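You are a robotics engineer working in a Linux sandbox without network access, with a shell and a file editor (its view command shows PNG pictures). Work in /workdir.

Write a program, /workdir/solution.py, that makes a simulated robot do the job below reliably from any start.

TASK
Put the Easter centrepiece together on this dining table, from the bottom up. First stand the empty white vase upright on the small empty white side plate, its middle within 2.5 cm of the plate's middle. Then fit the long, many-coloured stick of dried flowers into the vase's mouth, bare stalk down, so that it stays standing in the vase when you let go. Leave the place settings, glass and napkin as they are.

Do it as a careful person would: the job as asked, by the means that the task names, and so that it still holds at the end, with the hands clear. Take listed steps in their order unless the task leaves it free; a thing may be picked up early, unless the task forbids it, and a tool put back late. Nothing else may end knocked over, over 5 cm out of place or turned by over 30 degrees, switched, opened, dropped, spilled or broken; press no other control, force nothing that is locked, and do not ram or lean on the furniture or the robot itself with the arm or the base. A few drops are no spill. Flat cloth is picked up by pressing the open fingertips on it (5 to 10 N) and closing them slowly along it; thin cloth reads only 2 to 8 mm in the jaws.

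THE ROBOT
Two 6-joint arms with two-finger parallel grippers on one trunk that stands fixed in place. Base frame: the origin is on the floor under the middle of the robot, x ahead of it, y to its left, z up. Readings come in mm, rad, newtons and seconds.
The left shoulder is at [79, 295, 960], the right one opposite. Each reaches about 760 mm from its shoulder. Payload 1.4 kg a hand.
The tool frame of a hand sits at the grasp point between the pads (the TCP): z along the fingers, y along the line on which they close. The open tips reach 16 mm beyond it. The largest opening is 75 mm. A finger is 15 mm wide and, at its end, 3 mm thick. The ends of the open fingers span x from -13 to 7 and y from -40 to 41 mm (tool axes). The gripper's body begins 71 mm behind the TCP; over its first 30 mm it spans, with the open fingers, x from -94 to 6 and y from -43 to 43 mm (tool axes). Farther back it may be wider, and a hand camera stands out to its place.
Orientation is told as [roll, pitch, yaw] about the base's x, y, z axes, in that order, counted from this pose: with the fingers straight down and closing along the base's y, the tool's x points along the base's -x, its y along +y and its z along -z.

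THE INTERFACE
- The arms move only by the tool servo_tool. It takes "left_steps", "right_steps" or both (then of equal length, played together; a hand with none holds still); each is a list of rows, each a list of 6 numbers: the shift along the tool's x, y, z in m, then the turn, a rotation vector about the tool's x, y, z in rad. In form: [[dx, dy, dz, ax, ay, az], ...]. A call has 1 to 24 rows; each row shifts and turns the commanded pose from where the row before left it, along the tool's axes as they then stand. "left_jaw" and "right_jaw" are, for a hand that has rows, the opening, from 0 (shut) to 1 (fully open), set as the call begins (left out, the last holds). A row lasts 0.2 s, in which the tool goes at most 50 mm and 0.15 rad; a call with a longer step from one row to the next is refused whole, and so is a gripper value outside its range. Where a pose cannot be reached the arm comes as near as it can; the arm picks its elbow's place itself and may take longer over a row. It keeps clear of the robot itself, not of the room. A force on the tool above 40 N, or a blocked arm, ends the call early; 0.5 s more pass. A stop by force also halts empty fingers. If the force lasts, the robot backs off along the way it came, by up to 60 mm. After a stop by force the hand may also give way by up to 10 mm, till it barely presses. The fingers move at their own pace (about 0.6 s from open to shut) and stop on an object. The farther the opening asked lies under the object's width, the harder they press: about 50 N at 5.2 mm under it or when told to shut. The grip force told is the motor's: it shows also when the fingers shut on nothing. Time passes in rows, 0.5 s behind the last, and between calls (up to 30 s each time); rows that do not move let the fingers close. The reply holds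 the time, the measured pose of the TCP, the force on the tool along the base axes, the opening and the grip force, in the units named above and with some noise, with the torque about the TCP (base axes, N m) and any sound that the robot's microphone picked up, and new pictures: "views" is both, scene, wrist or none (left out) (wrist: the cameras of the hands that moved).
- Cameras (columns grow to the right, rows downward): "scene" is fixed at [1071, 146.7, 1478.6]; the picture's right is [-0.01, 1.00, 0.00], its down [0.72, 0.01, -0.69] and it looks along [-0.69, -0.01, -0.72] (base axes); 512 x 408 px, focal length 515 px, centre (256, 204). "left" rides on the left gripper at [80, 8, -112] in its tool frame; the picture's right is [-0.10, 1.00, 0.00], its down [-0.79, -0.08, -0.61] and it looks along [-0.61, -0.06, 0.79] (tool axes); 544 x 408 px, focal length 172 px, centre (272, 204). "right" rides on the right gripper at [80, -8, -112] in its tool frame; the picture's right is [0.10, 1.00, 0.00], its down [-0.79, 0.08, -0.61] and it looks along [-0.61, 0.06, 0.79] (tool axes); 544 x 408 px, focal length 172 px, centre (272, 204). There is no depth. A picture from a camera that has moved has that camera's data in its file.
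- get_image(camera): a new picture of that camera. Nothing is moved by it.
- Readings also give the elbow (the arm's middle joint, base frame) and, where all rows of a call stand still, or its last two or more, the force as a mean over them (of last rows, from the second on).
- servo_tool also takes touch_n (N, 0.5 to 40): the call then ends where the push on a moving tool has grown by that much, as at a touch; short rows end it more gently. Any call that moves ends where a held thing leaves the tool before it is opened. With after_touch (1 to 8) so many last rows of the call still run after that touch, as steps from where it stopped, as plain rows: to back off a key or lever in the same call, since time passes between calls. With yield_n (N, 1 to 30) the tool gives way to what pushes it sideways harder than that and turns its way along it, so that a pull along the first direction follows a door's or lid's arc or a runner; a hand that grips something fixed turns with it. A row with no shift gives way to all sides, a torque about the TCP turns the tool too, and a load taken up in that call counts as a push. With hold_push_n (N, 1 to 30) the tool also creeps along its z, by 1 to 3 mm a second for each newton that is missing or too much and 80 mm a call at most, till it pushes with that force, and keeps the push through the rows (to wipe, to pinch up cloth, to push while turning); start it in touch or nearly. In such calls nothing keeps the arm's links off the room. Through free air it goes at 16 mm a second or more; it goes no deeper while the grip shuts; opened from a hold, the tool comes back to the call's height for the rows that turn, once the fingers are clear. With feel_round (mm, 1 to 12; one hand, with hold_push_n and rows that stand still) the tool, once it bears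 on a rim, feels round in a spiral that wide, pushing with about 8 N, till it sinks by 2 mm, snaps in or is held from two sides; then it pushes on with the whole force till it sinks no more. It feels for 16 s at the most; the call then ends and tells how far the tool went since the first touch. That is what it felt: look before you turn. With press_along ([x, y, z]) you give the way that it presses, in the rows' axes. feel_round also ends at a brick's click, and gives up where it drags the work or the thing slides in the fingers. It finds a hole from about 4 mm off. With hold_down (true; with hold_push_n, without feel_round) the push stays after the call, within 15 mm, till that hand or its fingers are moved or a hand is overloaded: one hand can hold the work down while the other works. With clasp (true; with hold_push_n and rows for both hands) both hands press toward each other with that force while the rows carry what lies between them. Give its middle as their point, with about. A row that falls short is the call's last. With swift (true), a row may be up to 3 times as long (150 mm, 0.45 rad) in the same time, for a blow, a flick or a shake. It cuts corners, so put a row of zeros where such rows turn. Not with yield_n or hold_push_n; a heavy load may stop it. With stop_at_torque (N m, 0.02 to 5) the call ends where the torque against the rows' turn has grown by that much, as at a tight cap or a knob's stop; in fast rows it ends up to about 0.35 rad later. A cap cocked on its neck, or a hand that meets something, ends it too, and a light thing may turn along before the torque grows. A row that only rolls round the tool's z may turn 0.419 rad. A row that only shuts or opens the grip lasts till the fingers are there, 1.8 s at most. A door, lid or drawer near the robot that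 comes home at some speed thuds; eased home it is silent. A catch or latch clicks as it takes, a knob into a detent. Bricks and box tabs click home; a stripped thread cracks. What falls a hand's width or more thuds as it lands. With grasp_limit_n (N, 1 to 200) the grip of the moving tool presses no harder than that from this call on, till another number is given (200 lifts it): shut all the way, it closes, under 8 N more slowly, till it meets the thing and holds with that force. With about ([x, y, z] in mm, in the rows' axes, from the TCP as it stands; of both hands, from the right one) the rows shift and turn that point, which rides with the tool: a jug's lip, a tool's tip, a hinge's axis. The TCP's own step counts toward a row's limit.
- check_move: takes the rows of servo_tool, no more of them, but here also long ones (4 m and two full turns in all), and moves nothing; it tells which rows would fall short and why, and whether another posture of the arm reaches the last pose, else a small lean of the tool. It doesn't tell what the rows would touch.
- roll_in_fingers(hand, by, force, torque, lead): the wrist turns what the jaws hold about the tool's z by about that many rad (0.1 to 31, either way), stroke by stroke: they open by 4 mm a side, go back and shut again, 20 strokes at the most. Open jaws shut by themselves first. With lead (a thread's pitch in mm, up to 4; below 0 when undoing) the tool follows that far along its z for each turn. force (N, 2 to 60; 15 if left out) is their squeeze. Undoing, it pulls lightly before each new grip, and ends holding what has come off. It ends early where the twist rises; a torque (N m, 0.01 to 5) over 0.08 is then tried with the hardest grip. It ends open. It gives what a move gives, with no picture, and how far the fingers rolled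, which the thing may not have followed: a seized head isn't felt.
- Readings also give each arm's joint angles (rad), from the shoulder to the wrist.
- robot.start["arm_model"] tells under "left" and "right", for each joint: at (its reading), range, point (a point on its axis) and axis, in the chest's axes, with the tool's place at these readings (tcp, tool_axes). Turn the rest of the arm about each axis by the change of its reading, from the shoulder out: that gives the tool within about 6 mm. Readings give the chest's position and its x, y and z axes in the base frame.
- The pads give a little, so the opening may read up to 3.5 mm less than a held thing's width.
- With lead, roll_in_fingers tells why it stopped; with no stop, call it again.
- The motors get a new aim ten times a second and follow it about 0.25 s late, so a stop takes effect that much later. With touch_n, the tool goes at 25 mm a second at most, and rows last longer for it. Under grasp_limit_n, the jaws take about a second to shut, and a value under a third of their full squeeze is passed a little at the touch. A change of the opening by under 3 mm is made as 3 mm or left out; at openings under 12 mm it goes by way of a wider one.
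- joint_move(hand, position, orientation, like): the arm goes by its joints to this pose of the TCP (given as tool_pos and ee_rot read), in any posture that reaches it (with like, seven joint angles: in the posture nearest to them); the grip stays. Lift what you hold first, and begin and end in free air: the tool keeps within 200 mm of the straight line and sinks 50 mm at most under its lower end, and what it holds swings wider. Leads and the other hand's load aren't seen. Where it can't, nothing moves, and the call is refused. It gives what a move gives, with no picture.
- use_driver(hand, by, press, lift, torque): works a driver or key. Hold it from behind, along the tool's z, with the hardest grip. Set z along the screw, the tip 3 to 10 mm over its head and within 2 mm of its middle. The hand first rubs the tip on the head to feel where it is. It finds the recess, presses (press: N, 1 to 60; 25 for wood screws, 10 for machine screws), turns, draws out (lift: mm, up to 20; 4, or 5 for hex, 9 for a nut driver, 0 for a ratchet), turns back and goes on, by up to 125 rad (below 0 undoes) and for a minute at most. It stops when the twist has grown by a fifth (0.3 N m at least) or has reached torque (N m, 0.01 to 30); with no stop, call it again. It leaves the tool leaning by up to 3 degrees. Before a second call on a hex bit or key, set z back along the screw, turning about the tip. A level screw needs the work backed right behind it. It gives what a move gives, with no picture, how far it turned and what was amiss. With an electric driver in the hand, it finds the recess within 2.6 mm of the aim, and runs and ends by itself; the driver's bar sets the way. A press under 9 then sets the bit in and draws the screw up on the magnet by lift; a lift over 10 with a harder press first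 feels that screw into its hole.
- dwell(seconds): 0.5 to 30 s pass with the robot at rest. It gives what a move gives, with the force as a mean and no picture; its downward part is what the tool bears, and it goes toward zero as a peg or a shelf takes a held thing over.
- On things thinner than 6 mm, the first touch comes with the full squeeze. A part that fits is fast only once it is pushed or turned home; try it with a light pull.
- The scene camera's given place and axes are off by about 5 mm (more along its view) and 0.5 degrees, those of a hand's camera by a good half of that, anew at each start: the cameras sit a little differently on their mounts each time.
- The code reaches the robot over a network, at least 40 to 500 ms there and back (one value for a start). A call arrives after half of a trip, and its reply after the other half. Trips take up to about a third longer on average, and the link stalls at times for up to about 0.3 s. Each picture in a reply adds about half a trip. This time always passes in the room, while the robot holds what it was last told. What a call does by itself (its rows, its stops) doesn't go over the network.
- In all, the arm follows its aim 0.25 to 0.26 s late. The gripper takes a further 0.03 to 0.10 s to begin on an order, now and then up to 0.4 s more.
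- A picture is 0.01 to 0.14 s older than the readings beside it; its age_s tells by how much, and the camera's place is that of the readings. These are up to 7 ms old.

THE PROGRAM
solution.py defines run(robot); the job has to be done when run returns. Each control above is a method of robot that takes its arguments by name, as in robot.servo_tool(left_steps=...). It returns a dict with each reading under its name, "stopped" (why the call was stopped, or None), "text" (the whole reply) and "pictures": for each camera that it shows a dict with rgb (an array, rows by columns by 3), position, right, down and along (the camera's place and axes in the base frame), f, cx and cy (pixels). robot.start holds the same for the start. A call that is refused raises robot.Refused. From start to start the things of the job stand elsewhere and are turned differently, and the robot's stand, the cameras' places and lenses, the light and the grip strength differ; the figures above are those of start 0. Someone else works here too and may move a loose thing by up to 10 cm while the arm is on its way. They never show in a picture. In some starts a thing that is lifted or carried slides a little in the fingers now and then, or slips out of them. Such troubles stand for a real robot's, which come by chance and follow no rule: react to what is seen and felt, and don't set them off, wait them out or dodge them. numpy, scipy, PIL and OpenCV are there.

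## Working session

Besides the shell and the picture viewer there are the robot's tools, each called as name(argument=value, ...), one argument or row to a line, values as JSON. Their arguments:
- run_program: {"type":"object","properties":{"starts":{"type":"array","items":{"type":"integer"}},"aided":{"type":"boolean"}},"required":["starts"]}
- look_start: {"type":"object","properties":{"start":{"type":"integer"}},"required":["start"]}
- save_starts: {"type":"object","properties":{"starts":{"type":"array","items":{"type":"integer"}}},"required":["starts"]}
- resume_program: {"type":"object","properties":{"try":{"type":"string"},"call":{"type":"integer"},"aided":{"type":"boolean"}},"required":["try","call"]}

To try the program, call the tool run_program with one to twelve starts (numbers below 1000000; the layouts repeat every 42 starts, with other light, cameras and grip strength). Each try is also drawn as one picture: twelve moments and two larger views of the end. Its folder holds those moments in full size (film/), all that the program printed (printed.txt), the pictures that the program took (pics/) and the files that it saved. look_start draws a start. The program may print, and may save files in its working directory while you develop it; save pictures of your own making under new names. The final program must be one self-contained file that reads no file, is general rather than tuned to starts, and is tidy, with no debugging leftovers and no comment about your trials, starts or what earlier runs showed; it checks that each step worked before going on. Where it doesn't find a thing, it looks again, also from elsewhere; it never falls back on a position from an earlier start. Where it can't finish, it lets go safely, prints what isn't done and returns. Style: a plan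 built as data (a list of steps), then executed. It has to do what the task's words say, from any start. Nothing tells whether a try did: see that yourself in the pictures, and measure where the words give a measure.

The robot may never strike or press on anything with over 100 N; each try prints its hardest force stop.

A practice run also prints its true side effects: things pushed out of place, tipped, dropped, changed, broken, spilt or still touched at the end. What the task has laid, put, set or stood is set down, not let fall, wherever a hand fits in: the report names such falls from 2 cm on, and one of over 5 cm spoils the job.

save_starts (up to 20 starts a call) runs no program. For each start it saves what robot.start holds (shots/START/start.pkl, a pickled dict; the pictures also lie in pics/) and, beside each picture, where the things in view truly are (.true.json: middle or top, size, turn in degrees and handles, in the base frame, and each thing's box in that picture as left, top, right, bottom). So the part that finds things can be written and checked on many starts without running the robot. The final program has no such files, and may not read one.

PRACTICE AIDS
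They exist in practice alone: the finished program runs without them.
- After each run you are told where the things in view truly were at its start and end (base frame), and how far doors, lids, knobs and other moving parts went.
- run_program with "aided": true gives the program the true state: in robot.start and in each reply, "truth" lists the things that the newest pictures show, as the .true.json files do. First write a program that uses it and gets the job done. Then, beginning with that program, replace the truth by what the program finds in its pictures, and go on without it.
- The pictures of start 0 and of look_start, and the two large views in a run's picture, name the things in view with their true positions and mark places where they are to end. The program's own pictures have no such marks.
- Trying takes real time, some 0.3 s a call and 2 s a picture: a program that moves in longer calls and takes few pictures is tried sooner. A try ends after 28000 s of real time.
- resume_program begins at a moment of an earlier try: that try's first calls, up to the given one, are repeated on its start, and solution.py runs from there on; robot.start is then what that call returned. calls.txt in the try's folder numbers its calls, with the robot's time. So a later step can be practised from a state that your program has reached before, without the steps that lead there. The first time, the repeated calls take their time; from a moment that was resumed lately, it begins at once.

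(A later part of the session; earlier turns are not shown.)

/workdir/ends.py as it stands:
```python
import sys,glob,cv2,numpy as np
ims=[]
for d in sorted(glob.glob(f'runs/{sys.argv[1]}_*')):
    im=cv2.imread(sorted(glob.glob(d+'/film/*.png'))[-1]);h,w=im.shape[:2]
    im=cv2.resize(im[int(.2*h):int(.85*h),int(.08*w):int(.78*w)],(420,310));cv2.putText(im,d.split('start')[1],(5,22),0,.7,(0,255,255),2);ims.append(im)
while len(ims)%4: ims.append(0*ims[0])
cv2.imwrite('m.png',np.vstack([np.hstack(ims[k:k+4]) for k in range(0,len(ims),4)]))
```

run_program(
  starts=[282,283,284,285,286,287,288,289,290,291,292,293],
)

```text
start 282: the program ran to its end; ended at 372 s after 156 calls; force stops 0; side effects: none; picture: runs/140_start282/film.png
truly, at the start (base frame, mm): vase middle [781.0, 228.0, 820.0], turned -137.0 degrees; side plate middle [559.0, -64.0, 768.0], turned 135.0 degrees; dried flower palm middle [500.0, 12.0, 775.0], turned -135.0 degrees; soup spoon middle [277.0, 223.0, 766.0], turned -42.0 degrees; tall glass middle [423.0, 76.0, 828.0], turned 135.0 degrees; soup plate middle [452.0, 322.0, 784.0], turned 126.0 degrees; boiled egg half middle [466.0, 309.0, 777.0], turned 39.0 degrees; folded daffodil napkin middle [444.0, 45.0, 837.0], turned -133.0 degrees; glass charger plate middle [453.0, 325.0, 770.0], turned -154.0 degrees; sausage slice middle [457.0, 353.0, 773.0], turned 135.0 degrees; fork middle [561.0, 498.0, 766.0], turned -48.0 degrees
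truly, at the end (base frame, mm): vase middle [558.0, -67.0, 824.0], turned -133.0 degrees; side plate middle [559.0, -64.0, 768.0], turned 135.0 degrees; dried flower palm middle [592.0, -26.0, 926.0], turned 50.0 degrees; vase top [558.0, -67.0, 770.0], turned -133.0 degrees; boiled egg half middle [466.0, 309.0, 777.0], turned 39.0 degrees; soup plate middle [452.0, 322.0, 784.0], turned 126.0 degrees; glass charger plate middle [453.0, 325.0, 770.0], turned -154.0 degrees; sausage slice middle [457.0, 353.0, 773.0], turned 135.0 degrees; tall glass middle [423.0, 76.0, 828.0], turned 135.0 degrees; folded daffodil napkin middle [444.0, 45.0, 837.0], turned -133.0 degrees; fork middle [561.0, 498.0, 766.0], turned -48.0 degrees; soup spoon middle [277.0, 223.0, 766.0], turned -42.0 degrees; fork middle [753.0, -262.0, 766.0], turned 137.0 degrees; tall glass middle [859.0, 504.0, 828.0], turned 135.0 degrees; folded daffodil napkin middle [888.0, 485.0, 837.0], turned -140.0 degrees
Setback: stopped in row 9 (left hand): the held thing left the tool; the commanded pose is now the measured one

start 283: the program ran to its end; ended at 254 s after 115 calls; force stops 0; side effects: none; picture: runs/140_start283/film.png
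truly, at the start (base frame, mm): vase middle [703.0, 216.0, 820.0], turned 40.0 degrees; side plate middle [488.0, -64.0, 768.0], turned 135.0 degrees; dried flower palm middle [429.0, 12.0, 775.0], turned -135.0 degrees; tall glass middle [352.0, 76.0, 828.0], turned 135.0 degrees; boiled egg half middle [395.0, 309.0, 777.0], turned 39.0 degrees; soup plate middle [382.0, 322.0, 784.0], turned 126.0 degrees; folded daffodil napkin middle [374.0, 45.0, 837.0], turned -133.0 degrees; soup spoon middle [206.0, 223.0, 766.0], turned -42.0 degrees; glass charger plate middle [382.0, 325.0, 770.0], turned -154.0 degrees; sausage slice middle [386.0, 353.0, 773.0], turned 135.0 degrees; fork middle [490.0, 498.0, 766.0], turned -48.0 degrees
truly, at the end (base frame, mm): vase middle [491.0, -66.0, 824.0], turned 18.0 degrees; side plate middle [488.0, -64.0, 768.0], turned 135.0 degrees; dried flower palm middle [517.0, -18.0, 927.0], turned 57.0 degrees; vase top [491.0, -66.0, 770.0], turned 18.0 degrees; boiled egg half middle [395.0, 309.0, 777.0], turned 39.0 degrees; soup plate middle [382.0, 322.0, 784.0], turned 126.0 degrees; glass charger plate middle [382.0, 325.0, 770.0], turned -154.0 degrees; sausage slice middle [386.0, 353.0, 773.0], turned 135.0 degrees; tall glass middle [352.0, 76.0, 828.0], turned 135.0 degrees; folded daffodil napkin middle [374.0, 45.0, 837.0], turned -133.0 degrees; soup spoon middle [206.0, 223.0, 766.0], turned -42.0 degrees; fork middle [490.0, 498.0, 766.0], turned -48.0 degrees; fork middle [682.0, -262.0, 766.0], turned 137.0 degrees

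start 284: the program ran to its end; ended at 329 s after 139 calls; force stops 0; side effects: none; picture: runs/140_start284/film.png
truly, at the start (base frame, mm): vase middle [684.0, 273.0, 820.0], turned 144.0 degrees; side plate middle [488.0, 7.0, 768.0], turned 135.0 degrees; dried flower palm middle [429.0, 82.0, 775.0], turned -135.0 degrees; tall glass middle [352.0, 146.0, 828.0], turned 135.0 degrees; folded daffodil napkin middle [374.0, 115.0, 837.0], turned -133.0 degrees; soup spoon middle [206.0, 294.0, 766.0], turned -42.0 degrees; boiled egg half middle [395.0, 380.0, 777.0], turned 39.0 degrees; soup plate middle [382.0, 393.0, 784.0], turned 126.0 degrees; glass charger plate middle [382.0, 396.0, 770.0], turned -154.0 degrees; sausage slice middle [386.0, 424.0, 773.0], turned 135.0 degrees; fork middle [490.0, 569.0, 766.0], turned -48.0 degrees
truly, at the end (base frame, mm): vase middle [490.0, 4.0, 824.0], turned 119.0 degrees; side plate middle [488.0, 7.0, 768.0], turned 135.0 degrees; dried flower palm middle [500.0, 56.0, 927.0], turned 78.0 degrees; vase top [490.0, 4.0, 770.0], turned 119.0 degrees; boiled egg half middle [395.0, 380.0, 777.0], turned 39.0 degrees; soup plate middle [382.0, 393.0, 784.0], turned 126.0 degrees; glass charger plate middle [382.0, 396.0, 770.0], turned -154.0 degrees; sausage slice middle [386.0, 424.0, 773.0], turned 135.0 degrees; tall glass middle [352.0, 146.0, 828.0], turned 135.0 degrees; soup spoon middle [206.0, 294.0, 766.0], turned -42.0 degrees; folded daffodil napkin middle [374.0, 115.0, 837.0], turned -133.0 degrees; fork middle [490.0, 569.0, 766.0], turned -48.0 degrees; fork middle [682.0, -191.0, 766.0], turned 137.0 degrees
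Setback: stopped in row 5 (left hand): the held thing left the tool; the commanded pose is now the measured one

start 285: the program ran to its end; ended at 276 s after 117 calls; force stops 0; side effects: none; picture: runs/140_start285/film.png
truly, at the start (base frame, mm): vase middle [654.0, 186.0, 820.0], turned -123.0 degrees; side plate middle [488.0, -64.0, 768.0], turned 135.0 degrees; dried flower palm middle [429.0, 12.0, 775.0], turned -135.0 degrees; folded daffodil napkin middle [374.0, 45.0, 837.0], turned -133.0 degrees; tall glass middle [352.0, 76.0, 828.0], turned 135.0 degrees; sausage slice middle [386.0, 353.0, 773.0], turned 135.0 degrees; soup plate middle [382.0, 322.0, 784.0], turned 126.0 degrees; glass charger plate middle [382.0, 325.0, 770.0], turned -154.0 degrees; boiled egg half middle [395.0, 309.0, 777.0], turned 39.0 degrees; fork middle [490.0, 498.0, 766.0], turned -48.0 degrees; soup spoon middle [206.0, 223.0, 766.0], turned -42.0 degrees
truly, at the end (base frame, mm): vase middle [484.0, -77.0, 824.0], turned -143.0 degrees; side plate middle [485.0, -75.0, 768.0], turned 127.0 degrees; dried flower palm middle [527.0, -45.0, 925.0], turned 37.0 degrees; vase top [484.0, -77.0, 770.0], turned -143.0 degrees; boiled egg half middle [395.0, 309.0, 777.0], turned 39.0 degrees; soup plate middle [382.0, 322.0, 784.0], turned 126.0 degrees; glass charger plate middle [382.0, 325.0, 770.0], turned -154.0 degrees; sausage slice middle [386.0, 353.0, 773.0], turned 135.0 degrees; tall glass middle [352.0, 76.0, 828.0], turned 135.0 degrees; folded daffodil napkin middle [374.0, 45.0, 837.0], turned -133.0 degrees; fork middle [490.0, 498.0, 766.0], turned -48.0 degrees; fork middle [682.0, -262.0, 766.0], turned 137.0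 degrees; soup spoon middle [206.0, 223.0, 766.0], turned -42.0 degrees; tall glass middle [789.0, 504.0, 828.0], turned 135.0 degrees; folded daffodil napkin middle [817.0, 485.0, 837.0], turned -140.0 degrees; sausage slice middle [794.0, -57.0, 773.0], turned 135.0 degrees
Setback: the vase is no longer where it was
Setback: stopped in row 4 (left hand): the held thing left the tool; the commanded pose is now the measured one

start 286: the program ran to its end; ended at 272 s after 121 calls; force stops 0; side effects: none; picture: runs/140_start286/film.png
truly, at the start (base frame, mm): vase middle [609.0, 216.0, 820.0], turned 157.0 degrees; side plate middle [453.0, -28.0, 768.0], turned 135.0 degrees; dried flower palm middle [394.0, 47.0, 775.0], turned -135.0 degrees; tall glass middle [317.0, 111.0, 828.0], turned 135.0 degrees; folded daffodil napkin middle [338.0, 80.0, 837.0], turned -133.0 degrees; boiled egg half middle [360.0, 344.0, 777.0], turned 39.0 degrees; soup plate middle [346.0, 357.0, 784.0], turned 126.0 degrees; soup spoon middle [171.0, 258.0, 766.0], turned -42.0 degrees; glass charger plate middle [346.0, 361.0, 770.0], turned -154.0 degrees; sausage slice middle [351.0, 388.0, 773.0], turned 135.0 degrees; fork middle [455.0, 534.0, 766.0], turned -48.0 degrees
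truly, at the end (base frame, mm): vase middle [455.0, -30.0, 824.0], turned 146.0 degrees; side plate middle [453.0, -28.0, 768.0], turned 135.0 degrees; dried flower palm middle [496.0, -1.0, 928.0], turned 32.0 degrees; vase top [455.0, -30.0, 770.0], turned 146.0 degrees; boiled egg half middle [360.0, 344.0, 777.0], turned 39.0 degrees; soup plate middle [346.0, 357.0, 784.0], turned 126.0 degrees; glass charger plate middle [346.0, 361.0, 770.0], turned -154.0 degrees; sausage slice middle [351.0, 388.0, 773.0], turned 135.0 degrees; tall glass middle [317.0, 111.0, 828.0], turned 135.0 degrees; folded daffodil napkin middle [338.0, 80.0, 837.0], turned -133.0 degrees; fork middle [647.0, -226.0, 766.0], turned 137.0 degrees; fork middle [455.0, 534.0, 766.0], turned -48.0 degrees; soup spoon middle [171.0, 258.0, 766.0], turned -42.0 degrees; tall glass middle [753.0, 540.0, 828.0], turned 135.0 degrees; folded daffodil napkin middle [782.0, 520.0, 837.0], turned -140.0 degrees; sausage slice middle [759.0, -22.0, 773.0], turned 135.0 degrees
Setback: the vase is no longer where it was

start 287: the program ran to its end; ended at 242 s after 115 calls; force stops 0; side effects: none; picture: runs/140_start287/film.png
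truly, at the start (base frame, mm): vase middle [635.0, 243.0, 820.0], turned -50.0 degrees; side plate middle [453.0, -28.0, 768.0], turned 135.0 degrees; dried flower palm middle [394.0, 47.0, 775.0], turned -135.0 degrees; folded daffodil napkin middle [338.0, 80.0, 837.0], turned -133.0 degrees; tall glass middle [317.0, 111.0, 828.0], turned 135.0 degrees; boiled egg half middle [360.0, 344.0, 777.0], turned 39.0 degrees; soup plate middle [346.0, 357.0, 784.0], turned 126.0 degrees; glass charger plate middle [346.0, 361.0, 770.0], turned -154.0 degrees; soup spoon middle [171.0, 258.0, 766.0], turned -42.0 degrees; sausage slice middle [351.0, 388.0, 773.0], turned 135.0 degrees; fork middle [455.0, 534.0, 766.0], turned -48.0 degrees
truly, at the end (base frame, mm): vase middle [456.0, -30.0, 824.0], turned -66.0 degrees; side plate middle [453.0, -28.0, 768.0], turned 135.0 degrees; dried flower palm middle [503.0, -5.0, 926.0], turned 26.0 degrees; vase top [456.0, -30.0, 770.0], turned -66.0 degrees; boiled egg half middle [360.0, 344.0, 777.0], turned 39.0 degrees; soup plate middle [346.0, 357.0, 784.0], turned 126.0 degrees; glass charger plate middle [346.0, 361.0, 770.0], turned -154.0 degrees; sausage slice middle [351.0, 388.0, 773.0], turned 135.0 degrees; tall glass middle [317.0, 111.0, 828.0], turned 135.0 degrees; folded daffodil napkin middle [338.0, 80.0, 837.0], turned -133.0 degrees; fork middle [647.0, -226.0, 766.0], turned 137.0 degrees; fork middle [455.0, 534.0, 766.0], turned -48.0 degrees; soup spoon middle [171.0, 258.0, 766.0], turned -42.0 degrees; tall glass middle [753.0, 540.0, 828.0], turned 135.0 degrees; folded daffodil napkin middle [782.0, 520.0, 837.0], turned -140.0 degrees; sausage slice middle [759.0, -22.0, 773.0], turned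 135.0 degrees

start 288: the program ran to its end; ended at 279 s after 142 calls; force stops 0; side effects: none; picture: runs/140_start288/film.png
truly, at the start (base frame, mm): vase middle [723.0, 175.0, 820.0], turned -137.0 degrees; side plate middle [559.0, -64.0, 768.0], turned 135.0 degrees; dried flower palm middle [500.0, 12.0, 775.0], turned -135.0 degrees; soup spoon middle [277.0, 223.0, 766.0], turned -42.0 degrees; tall glass middle [423.0, 76.0, 828.0], turned 135.0 degrees; soup plate middle [452.0, 322.0, 784.0], turned 126.0 degrees; boiled egg half middle [466.0, 309.0, 777.0], turned 39.0 degrees; glass charger plate middle [453.0, 325.0, 770.0], turned -154.0 degrees; sausage slice middle [457.0, 353.0, 773.0], turned 135.0 degrees; folded daffodil napkin middle [444.0, 45.0, 837.0], turned -133.0 degrees; fork middle [561.0, 498.0, 766.0], turned -48.0 degrees
truly, at the end (base frame, mm): vase middle [561.0, -66.0, 824.0], turned -154.0 degrees; side plate middle [559.0, -64.0, 768.0], turned 135.0 degrees; dried flower palm middle [608.0, -41.0, 925.0], turned 27.0 degrees; vase top [561.0, -66.0, 770.0], turned -154.0 degrees; boiled egg half middle [466.0, 309.0, 777.0], turned 39.0 degrees; soup plate middle [452.0, 322.0, 784.0], turned 126.0 degrees; glass charger plate middle [453.0, 325.0, 770.0], turned -154.0 degrees; sausage slice middle [457.0, 353.0, 773.0], turned 135.0 degrees; tall glass middle [423.0, 76.0, 828.0], turned 135.0 degrees; folded daffodil napkin middle [444.0, 45.0, 837.0], turned -133.0 degrees; fork middle [561.0, 498.0, 766.0], turned -48.0 degrees; soup spoon middle [277.0, 223.0, 766.0], turned -42.0 degrees; fork middle [753.0, -262.0, 766.0], turned 137.0 degrees; tall glass middle [859.0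, 504.0, 828.0], turned 135.0 degrees; folded daffodil napkin middle [888.0, 485.0, 837.0], turned -140.0 degrees

start 289: the program ran to its end; ended at 257 s after 121 calls; force stops 0; side effects: none; picture: runs/140_start289/film.png
truly, at the start (base frame, mm): vase middle [675.0, 267.0, 820.0], turned -32.0 degrees; side plate middle [453.0, -28.0, 768.0], turned 135.0 degrees; dried flower palm middle [394.0, 47.0, 775.0], turned -135.0 degrees; tall glass middle [317.0, 111.0, 828.0], turned 135.0 degrees; boiled egg half middle [360.0, 344.0, 777.0], turned 39.0 degrees; soup plate middle [346.0, 357.0, 784.0], turned 126.0 degrees; folded daffodil napkin middle [338.0, 80.0, 837.0], turned -133.0 degrees; glass charger plate middle [346.0, 361.0, 770.0], turned -154.0 degrees; soup spoon middle [171.0, 258.0, 766.0], turned -42.0 degrees; sausage slice middle [351.0, 388.0, 773.0], turned 135.0 degrees; fork middle [455.0, 534.0, 766.0], turned -48.0 degrees; fork middle [647.0, -226.0, 766.0], turned 137.0 degrees
truly, at the end (base frame, mm): vase middle [453.0, -30.0, 824.0], turned -65.0 degrees; side plate middle [453.0, -28.0, 768.0], turned 135.0 degrees; dried flower palm middle [432.0, -79.0, 926.0], turned -113.0 degrees; vase top [453.0, -30.0, 770.0], turned -65.0 degrees; boiled egg half middle [360.0, 344.0, 777.0], turned 39.0 degrees; soup plate middle [346.0, 357.0, 784.0], turned 126.0 degrees; glass charger plate middle [346.0, 361.0, 770.0], turned -154.0 degrees; sausage slice middle [351.0, 388.0, 773.0], turned 135.0 degrees; tall glass middle [317.0, 111.0, 828.0], turned 135.0 degrees; folded daffodil napkin middle [338.0, 80.0, 837.0], turned -133.0 degrees; fork middle [455.0, 534.0, 766.0], turned -48.0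 degrees; soup spoon middle [171.0, 258.0, 766.0], turned -42.0 degrees; fork middle [647.0, -226.0, 766.0], turned 137.0 degrees; tall glass middle [753.0, 540.0, 828.0], turned 135.0 degrees; folded daffodil napkin middle [782.0, 520.0, 837.0], turned -140.0 degrees; sausage slice middle [759.0, -22.0, 773.0], turned 135.0 degrees

start 290: the program ran to its end; ended at 268 s after 123 calls; force stops 0; side effects: none; picture: runs/140_start290/film.png
truly, at the start (base frame, mm): vase middle [646.0, 164.0, 820.0], turned -54.0 degrees; side plate middle [488.0, -64.0, 768.0], turned 135.0 degrees; dried flower palm middle [429.0, 12.0, 775.0], turned -135.0 degrees; folded daffodil napkin middle [374.0, 45.0, 837.0], turned -133.0 degrees; tall glass middle [352.0, 76.0, 828.0], turned 135.0 degrees; sausage slice middle [386.0, 353.0, 773.0], turned 135.0 degrees; soup plate middle [382.0, 322.0, 784.0], turned 126.0 degrees; glass charger plate middle [382.0, 325.0, 770.0], turned -154.0 degrees; boiled egg half middle [395.0, 309.0, 777.0], turned 39.0 degrees; fork middle [490.0, 498.0, 766.0], turned -48.0 degrees; soup spoon middle [206.0, 223.0, 766.0], turned -42.0 degrees
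truly, at the end (base frame, mm): vase middle [487.0, -67.0, 824.0], turned -74.0 degrees; side plate middle [488.0, -64.0, 768.0], turned 135.0 degrees; dried flower palm middle [522.0, -25.0, 928.0], turned 44.0 degrees; vase top [487.0, -67.0, 770.0], turned -74.0 degrees; boiled egg half middle [395.0, 309.0, 777.0], turned 39.0 degrees; soup plate middle [382.0, 322.0, 784.0], turned 126.0 degrees; glass charger plate middle [382.0, 325.0, 770.0], turned -154.0 degrees; sausage slice middle [386.0, 353.0, 773.0], turned 135.0 degrees; tall glass middle [352.0, 76.0, 828.0], turned 135.0 degrees; folded daffodil napkin middle [374.0, 45.0, 837.0], turned -133.0 degrees; soup spoon middle [206.0, 223.0, 766.0], turned -42.0 degrees; fork middle [490.0, 498.0, 766.0], turned -48.0 degrees; fork middle [682.0, -262.0, 766.0], turned 137.0 degrees; tall glass middle [789.0, 504.0, 828.0], turned 135.0 degrees

start 291: the program ran to its end; ended at 271 s after 139 calls; force stops 0; side effects: none; picture: runs/140_start291/film.png
truly, at the start (base frame, mm): vase middle [680.0, 203.0, 820.0], turned -39.0 degrees; side plate middle [523.0, -28.0, 768.0], turned 135.0 degrees; dried flower palm middle [464.0, 47.0, 775.0], turned -135.0 degrees; soup spoon middle [242.0, 258.0, 766.0], turned -42.0 degrees; tall glass middle [387.0, 111.0, 828.0], turned 135.0 degrees; soup plate middle [417.0, 357.0, 784.0], turned 126.0 degrees; boiled egg half middle [430.0, 344.0, 777.0], turned 39.0 degrees; folded daffodil napkin middle [409.0, 80.0, 837.0], turned -133.0 degrees; glass charger plate middle [417.0, 361.0, 770.0], turned -154.0 degrees; sausage slice middle [422.0, 388.0, 773.0], turned 135.0 degrees; fork middle [525.0, 534.0, 766.0],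 turned -48.0 degrees
truly, at the end (base frame, mm): vase middle [526.0, -31.0, 824.0], turned -61.0 degrees; side plate middle [523.0, -28.0, 768.0], turned 135.0 degrees; dried flower palm middle [566.0, 4.0, 927.0], turned 40.0 degrees; boiled egg half middle [430.0, 344.0, 777.0], turned 39.0 degrees; soup plate middle [417.0, 357.0, 784.0], turned 126.0 degrees; glass charger plate middle [417.0, 361.0, 770.0], turned -154.0 degrees; sausage slice middle [422.0, 388.0, 773.0], turned 135.0 degrees; tall glass middle [387.0, 111.0, 828.0], turned 135.0 degrees; soup spoon middle [242.0, 258.0, 766.0], turned -42.0 degrees; folded daffodil napkin middle [409.0, 80.0, 837.0], turned -133.0 degrees; fork middle [525.0, 534.0, 766.0], turned -48.0 degrees

start 292: the program ran to its end; ended at 258 s after 129 calls; force stops 0; side effects: none; picture: runs/140_start292/film.png
truly, at the start (base frame, mm): vase middle [716.0, 166.0, 820.0], turned 39.0 degrees; side plate middle [559.0, -64.0, 768.0], turned 135.0 degrees; dried flower palm middle [500.0, 12.0, 775.0], turned -135.0 degrees; tall glass middle [423.0, 76.0, 828.0], turned 135.0 degrees; folded daffodil napkin middle [444.0, 45.0, 837.0], turned -133.0 degrees; sausage slice middle [457.0, 353.0, 773.0], turned 135.0 degrees; soup plate middle [452.0, 322.0, 784.0], turned 126.0 degrees; glass charger plate middle [453.0, 325.0, 770.0], turned -154.0 degrees; boiled egg half middle [466.0, 309.0, 777.0], turned 39.0 degrees; soup spoon middle [277.0, 223.0, 766.0], turned -42.0 degrees; fork middle [561.0, 498.0, 766.0], turned -48.0 degrees
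truly, at the end (base frame, mm): vase middle [560.0, -66.0, 824.0], turned 34.0 degrees; side plate middle [559.0, -64.0, 768.0], turned 135.0 degrees; dried flower palm middle [605.0, -37.0, 926.0], turned 32.0 degrees; vase top [560.0, -66.0, 770.0], turned 34.0 degrees; boiled egg half middle [466.0, 309.0, 777.0], turned 39.0 degrees; soup plate middle [452.0, 322.0, 784.0], turned 126.0 degrees; glass charger plate middle [453.0, 325.0, 770.0], turned -154.0 degrees; sausage slice middle [457.0, 353.0, 773.0], turned 135.0 degrees; tall glass middle [423.0, 76.0, 828.0], turned 135.0 degrees; folded daffodil napkin middle [444.0, 45.0, 837.0], turned -133.0 degrees; fork middle [561.0, 498.0, 766.0], turned -48.0 degrees; soup spoon middle [277.0, 223.0, 766.0], turned -42.0 degrees; fork middle [753.0, -262.0, 766.0], turned 137.0 degrees; tall glass middle [859.0, 504.0, 828.0], turned 135.0 degrees; folded daffodil napkin middle [888.0, 485.0, 837.0], turned -140.0 degrees

start 293: the program ran to its end; ended at 257 s after 128 calls; force stops 0; side effects: none; picture: runs/140_start293/film.png
truly, at the start (base frame, mm): vase middle [716.0, 181.0, 820.0], turned -70.0 degrees; side plate middle [559.0, -64.0, 768.0], turned 135.0 degrees; dried flower palm middle [500.0, 12.0, 775.0], turned -135.0 degrees; folded daffodil napkin middle [444.0, 45.0, 837.0], turned -133.0 degrees; tall glass middle [423.0, 76.0, 828.0], turned 135.0 degrees; sausage slice middle [457.0, 353.0, 773.0], turned 135.0 degrees; soup plate middle [452.0, 322.0, 784.0], turned 126.0 degrees; glass charger plate middle [453.0, 325.0, 770.0], turned -154.0 degrees; boiled egg half middle [466.0, 309.0, 777.0], turned 39.0 degrees; soup spoon middle [277.0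, 223.0, 766.0], turned -42.0 degrees; fork middle [561.0, 498.0, 766.0], turned -48.0 degrees
truly, at the end (base frame, mm): vase middle [562.0, -67.0, 824.0], turned -76.0 degrees; side plate middle [559.0, -64.0, 768.0], turned 135.0 degrees; dried flower palm middle [588.0, -21.0, 926.0], turned 61.0 degrees; vase top [562.0, -67.0, 770.0], turned -76.0 degrees; boiled egg half middle [466.0, 309.0, 777.0], turned 39.0 degrees; soup plate middle [452.0, 322.0, 784.0], turned 126.0 degrees; glass charger plate middle [453.0, 325.0, 770.0], turned -154.0 degrees; sausage slice middle [457.0, 353.0, 773.0], turned 135.0 degrees; tall glass middle [423.0, 76.0, 828.0], turned 135.0 degrees; folded daffodil napkin middle [444.0, 45.0, 837.0], turned -133.0 degrees; fork middle [561.0, 498.0, 766.0], turned -48.0 degrees; soup spoon middle [277.0, 223.0, 766.0], turned -42.0 degrees; fork middle [753.0, -262.0, 766.0], turned 137.0 degrees; tall glass middle [859.0, 504.0, 828.0], turned 135.0 degrees; folded daffodil napkin middle [888.0, 485.0, 837.0], turned -140.0 degrees
```

```bash
cd /workdir; python3 ends.py 139; cp m.png /tmp/a.png; python3 ends.py 140; python3 - <<'EOF'
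import cv2,numpy as np,glob
cv2.imwrite('m.png',cv2.resize(np.vstack([cv2.imread('/tmp/a.png'),cv2.imread('m.png')]),None,fx=.75,fy=.75,interpolation=cv2.INTER_AREA))
rows=[]
for s in (282,284,285):
    fs=sorted(glob.glob(f'runs/140_start{s}/pics/*_scene.png'))[3:11];ims=[]
    for f in fs:
        im=cv2.resize(cv2.imread(f)[60:370,50:440],(340,270));cv2.putText(im,f'{s} {f[-13:-10]}',(5,22),0,.7,(0,255,255),2);ims.append(im)
    rows+= [np.hstack(ims[:4]),np.hstack(ims[4:])]
cv2.imwrite('ph.png',np.vstack(rows))
EOF
cmp solution.py good_v11.py && echo final-is-v11; grep -nE "open\(|pickle|truth|sleep|/workdir|^import|^from|print\(" solution.py; sed -n 1,20p solution.py
```

```text
final-is-v11
7:from collections import namedtuple
8:from contextlib import suppress
9:from functools import lru_cache
11:import cv2
12:import numpy as np
13:from scipy.spatial.transform import Rotation
1721:            print("Setback:", setback)
1724:            print("Giving up:", dead_end)
1727:        print("Not done:", goal.wording)
"""Easter centrepiece: the vase goes on the side plate, then the flower stick into the vase.

Things are found by fitting their known shapes to the pictures. One hand works
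while the other holds its camera on the plate as a second view. Lengths are in
mm and angles in rad, in the base frame unless a name says otherwise.
"""
from collections import namedtuple
from contextlib import suppress
from functools import lru_cache

import cv2
import numpy as np
from scipy.spatial.transform import Rotation

UP = np.array([0.0, 0.0, 1.0])

# ---------------------------------------------------------------- the things

TABLE = 760.0
SETTINGS_TOP = TABLE + 45
```

View /workdir/m.png

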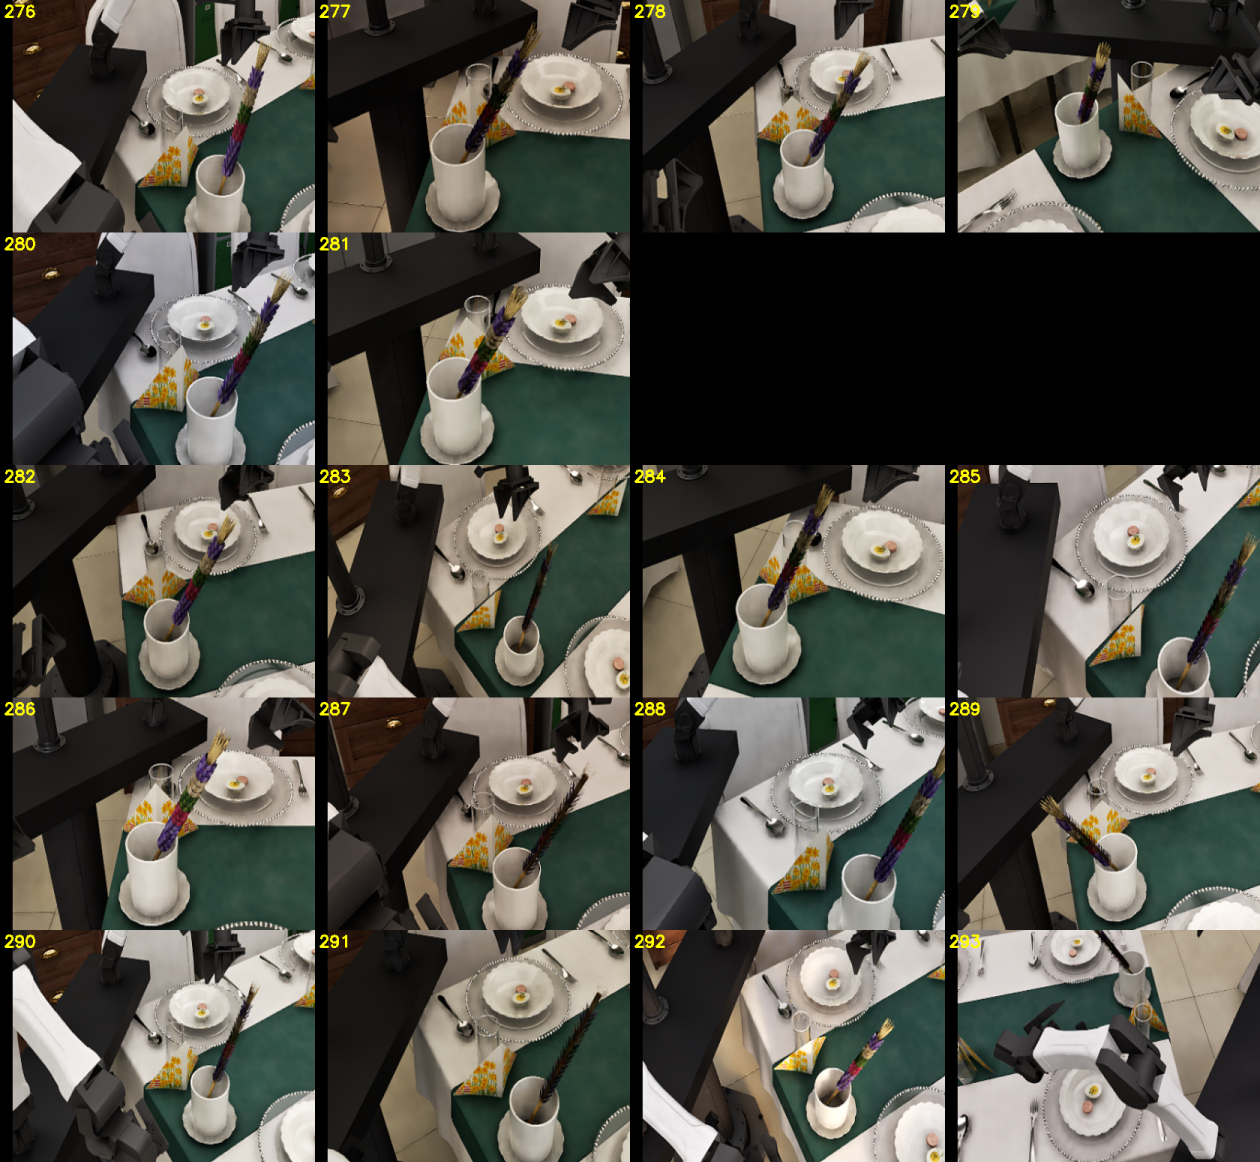

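View /workdir/ph.png

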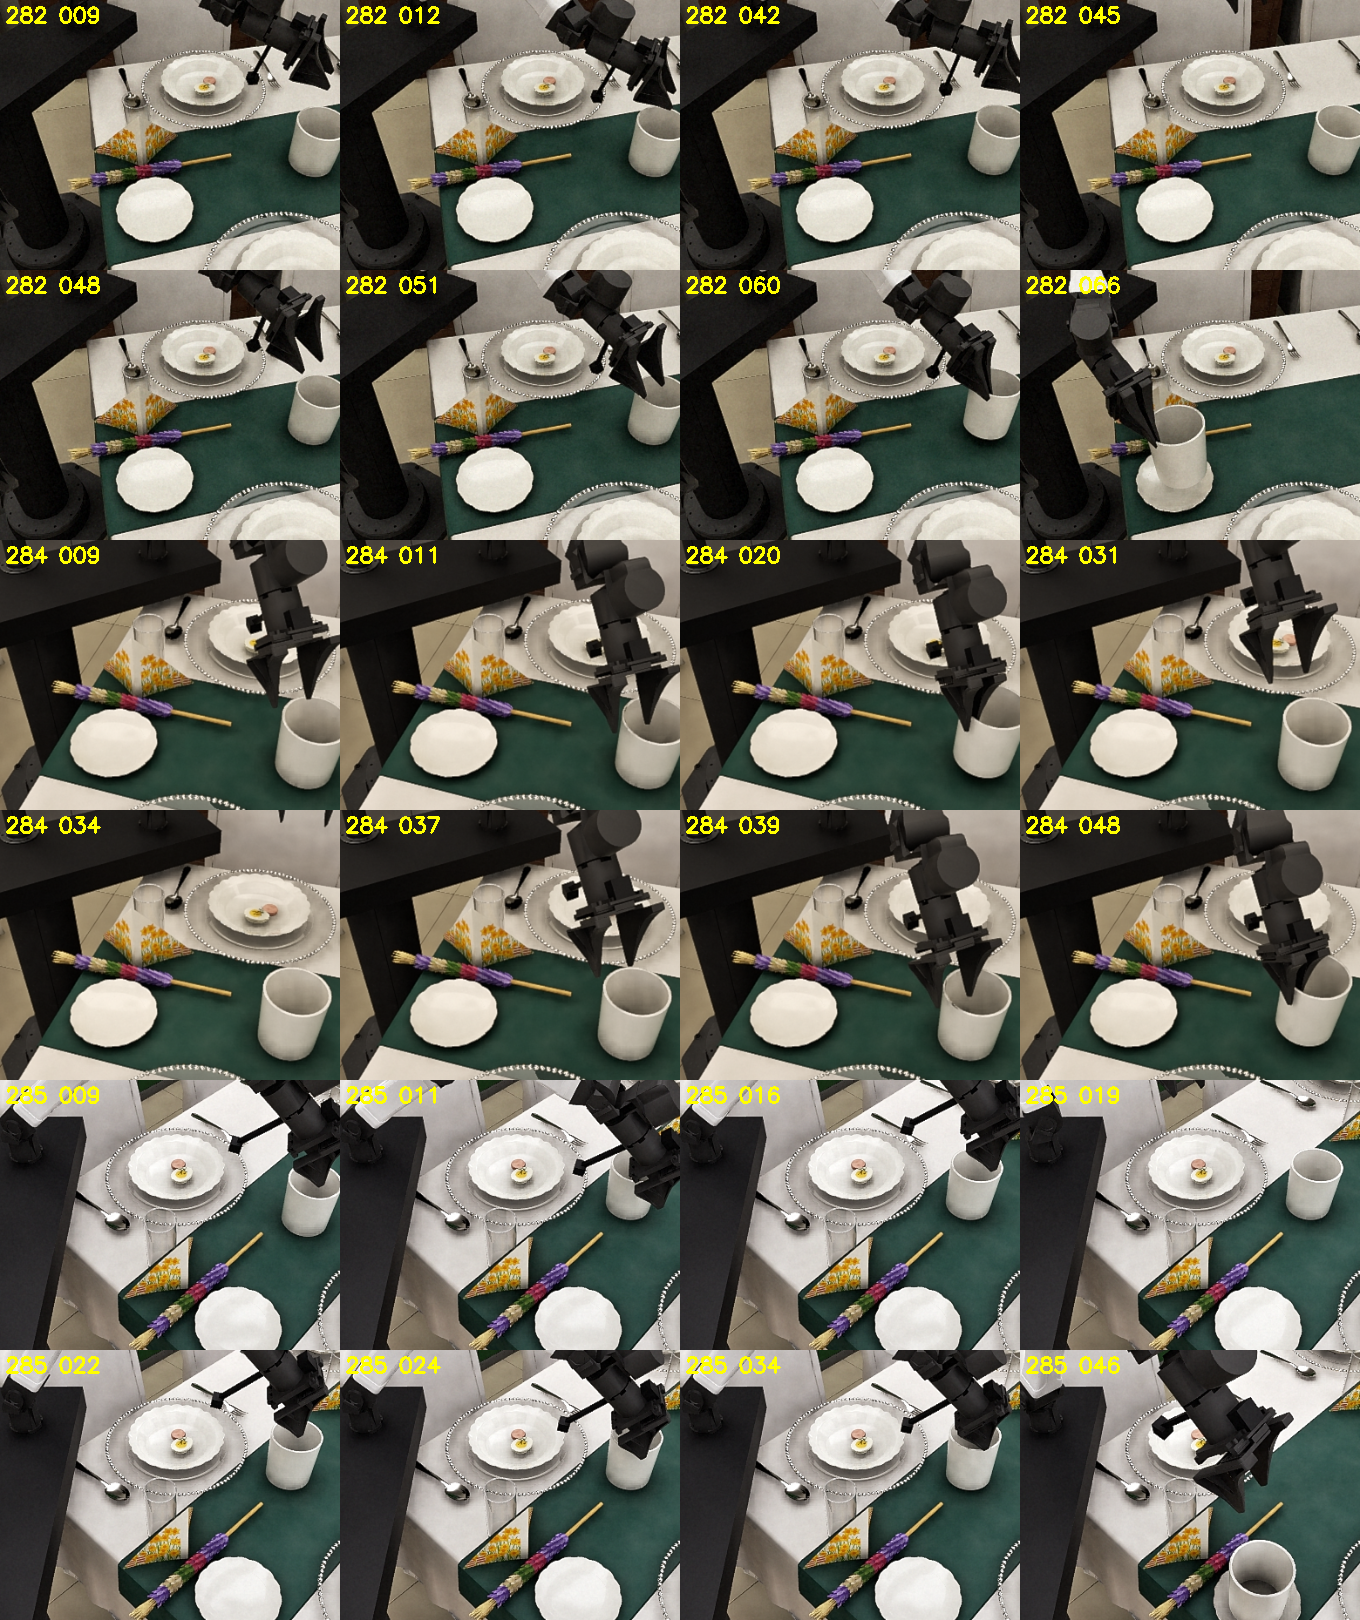

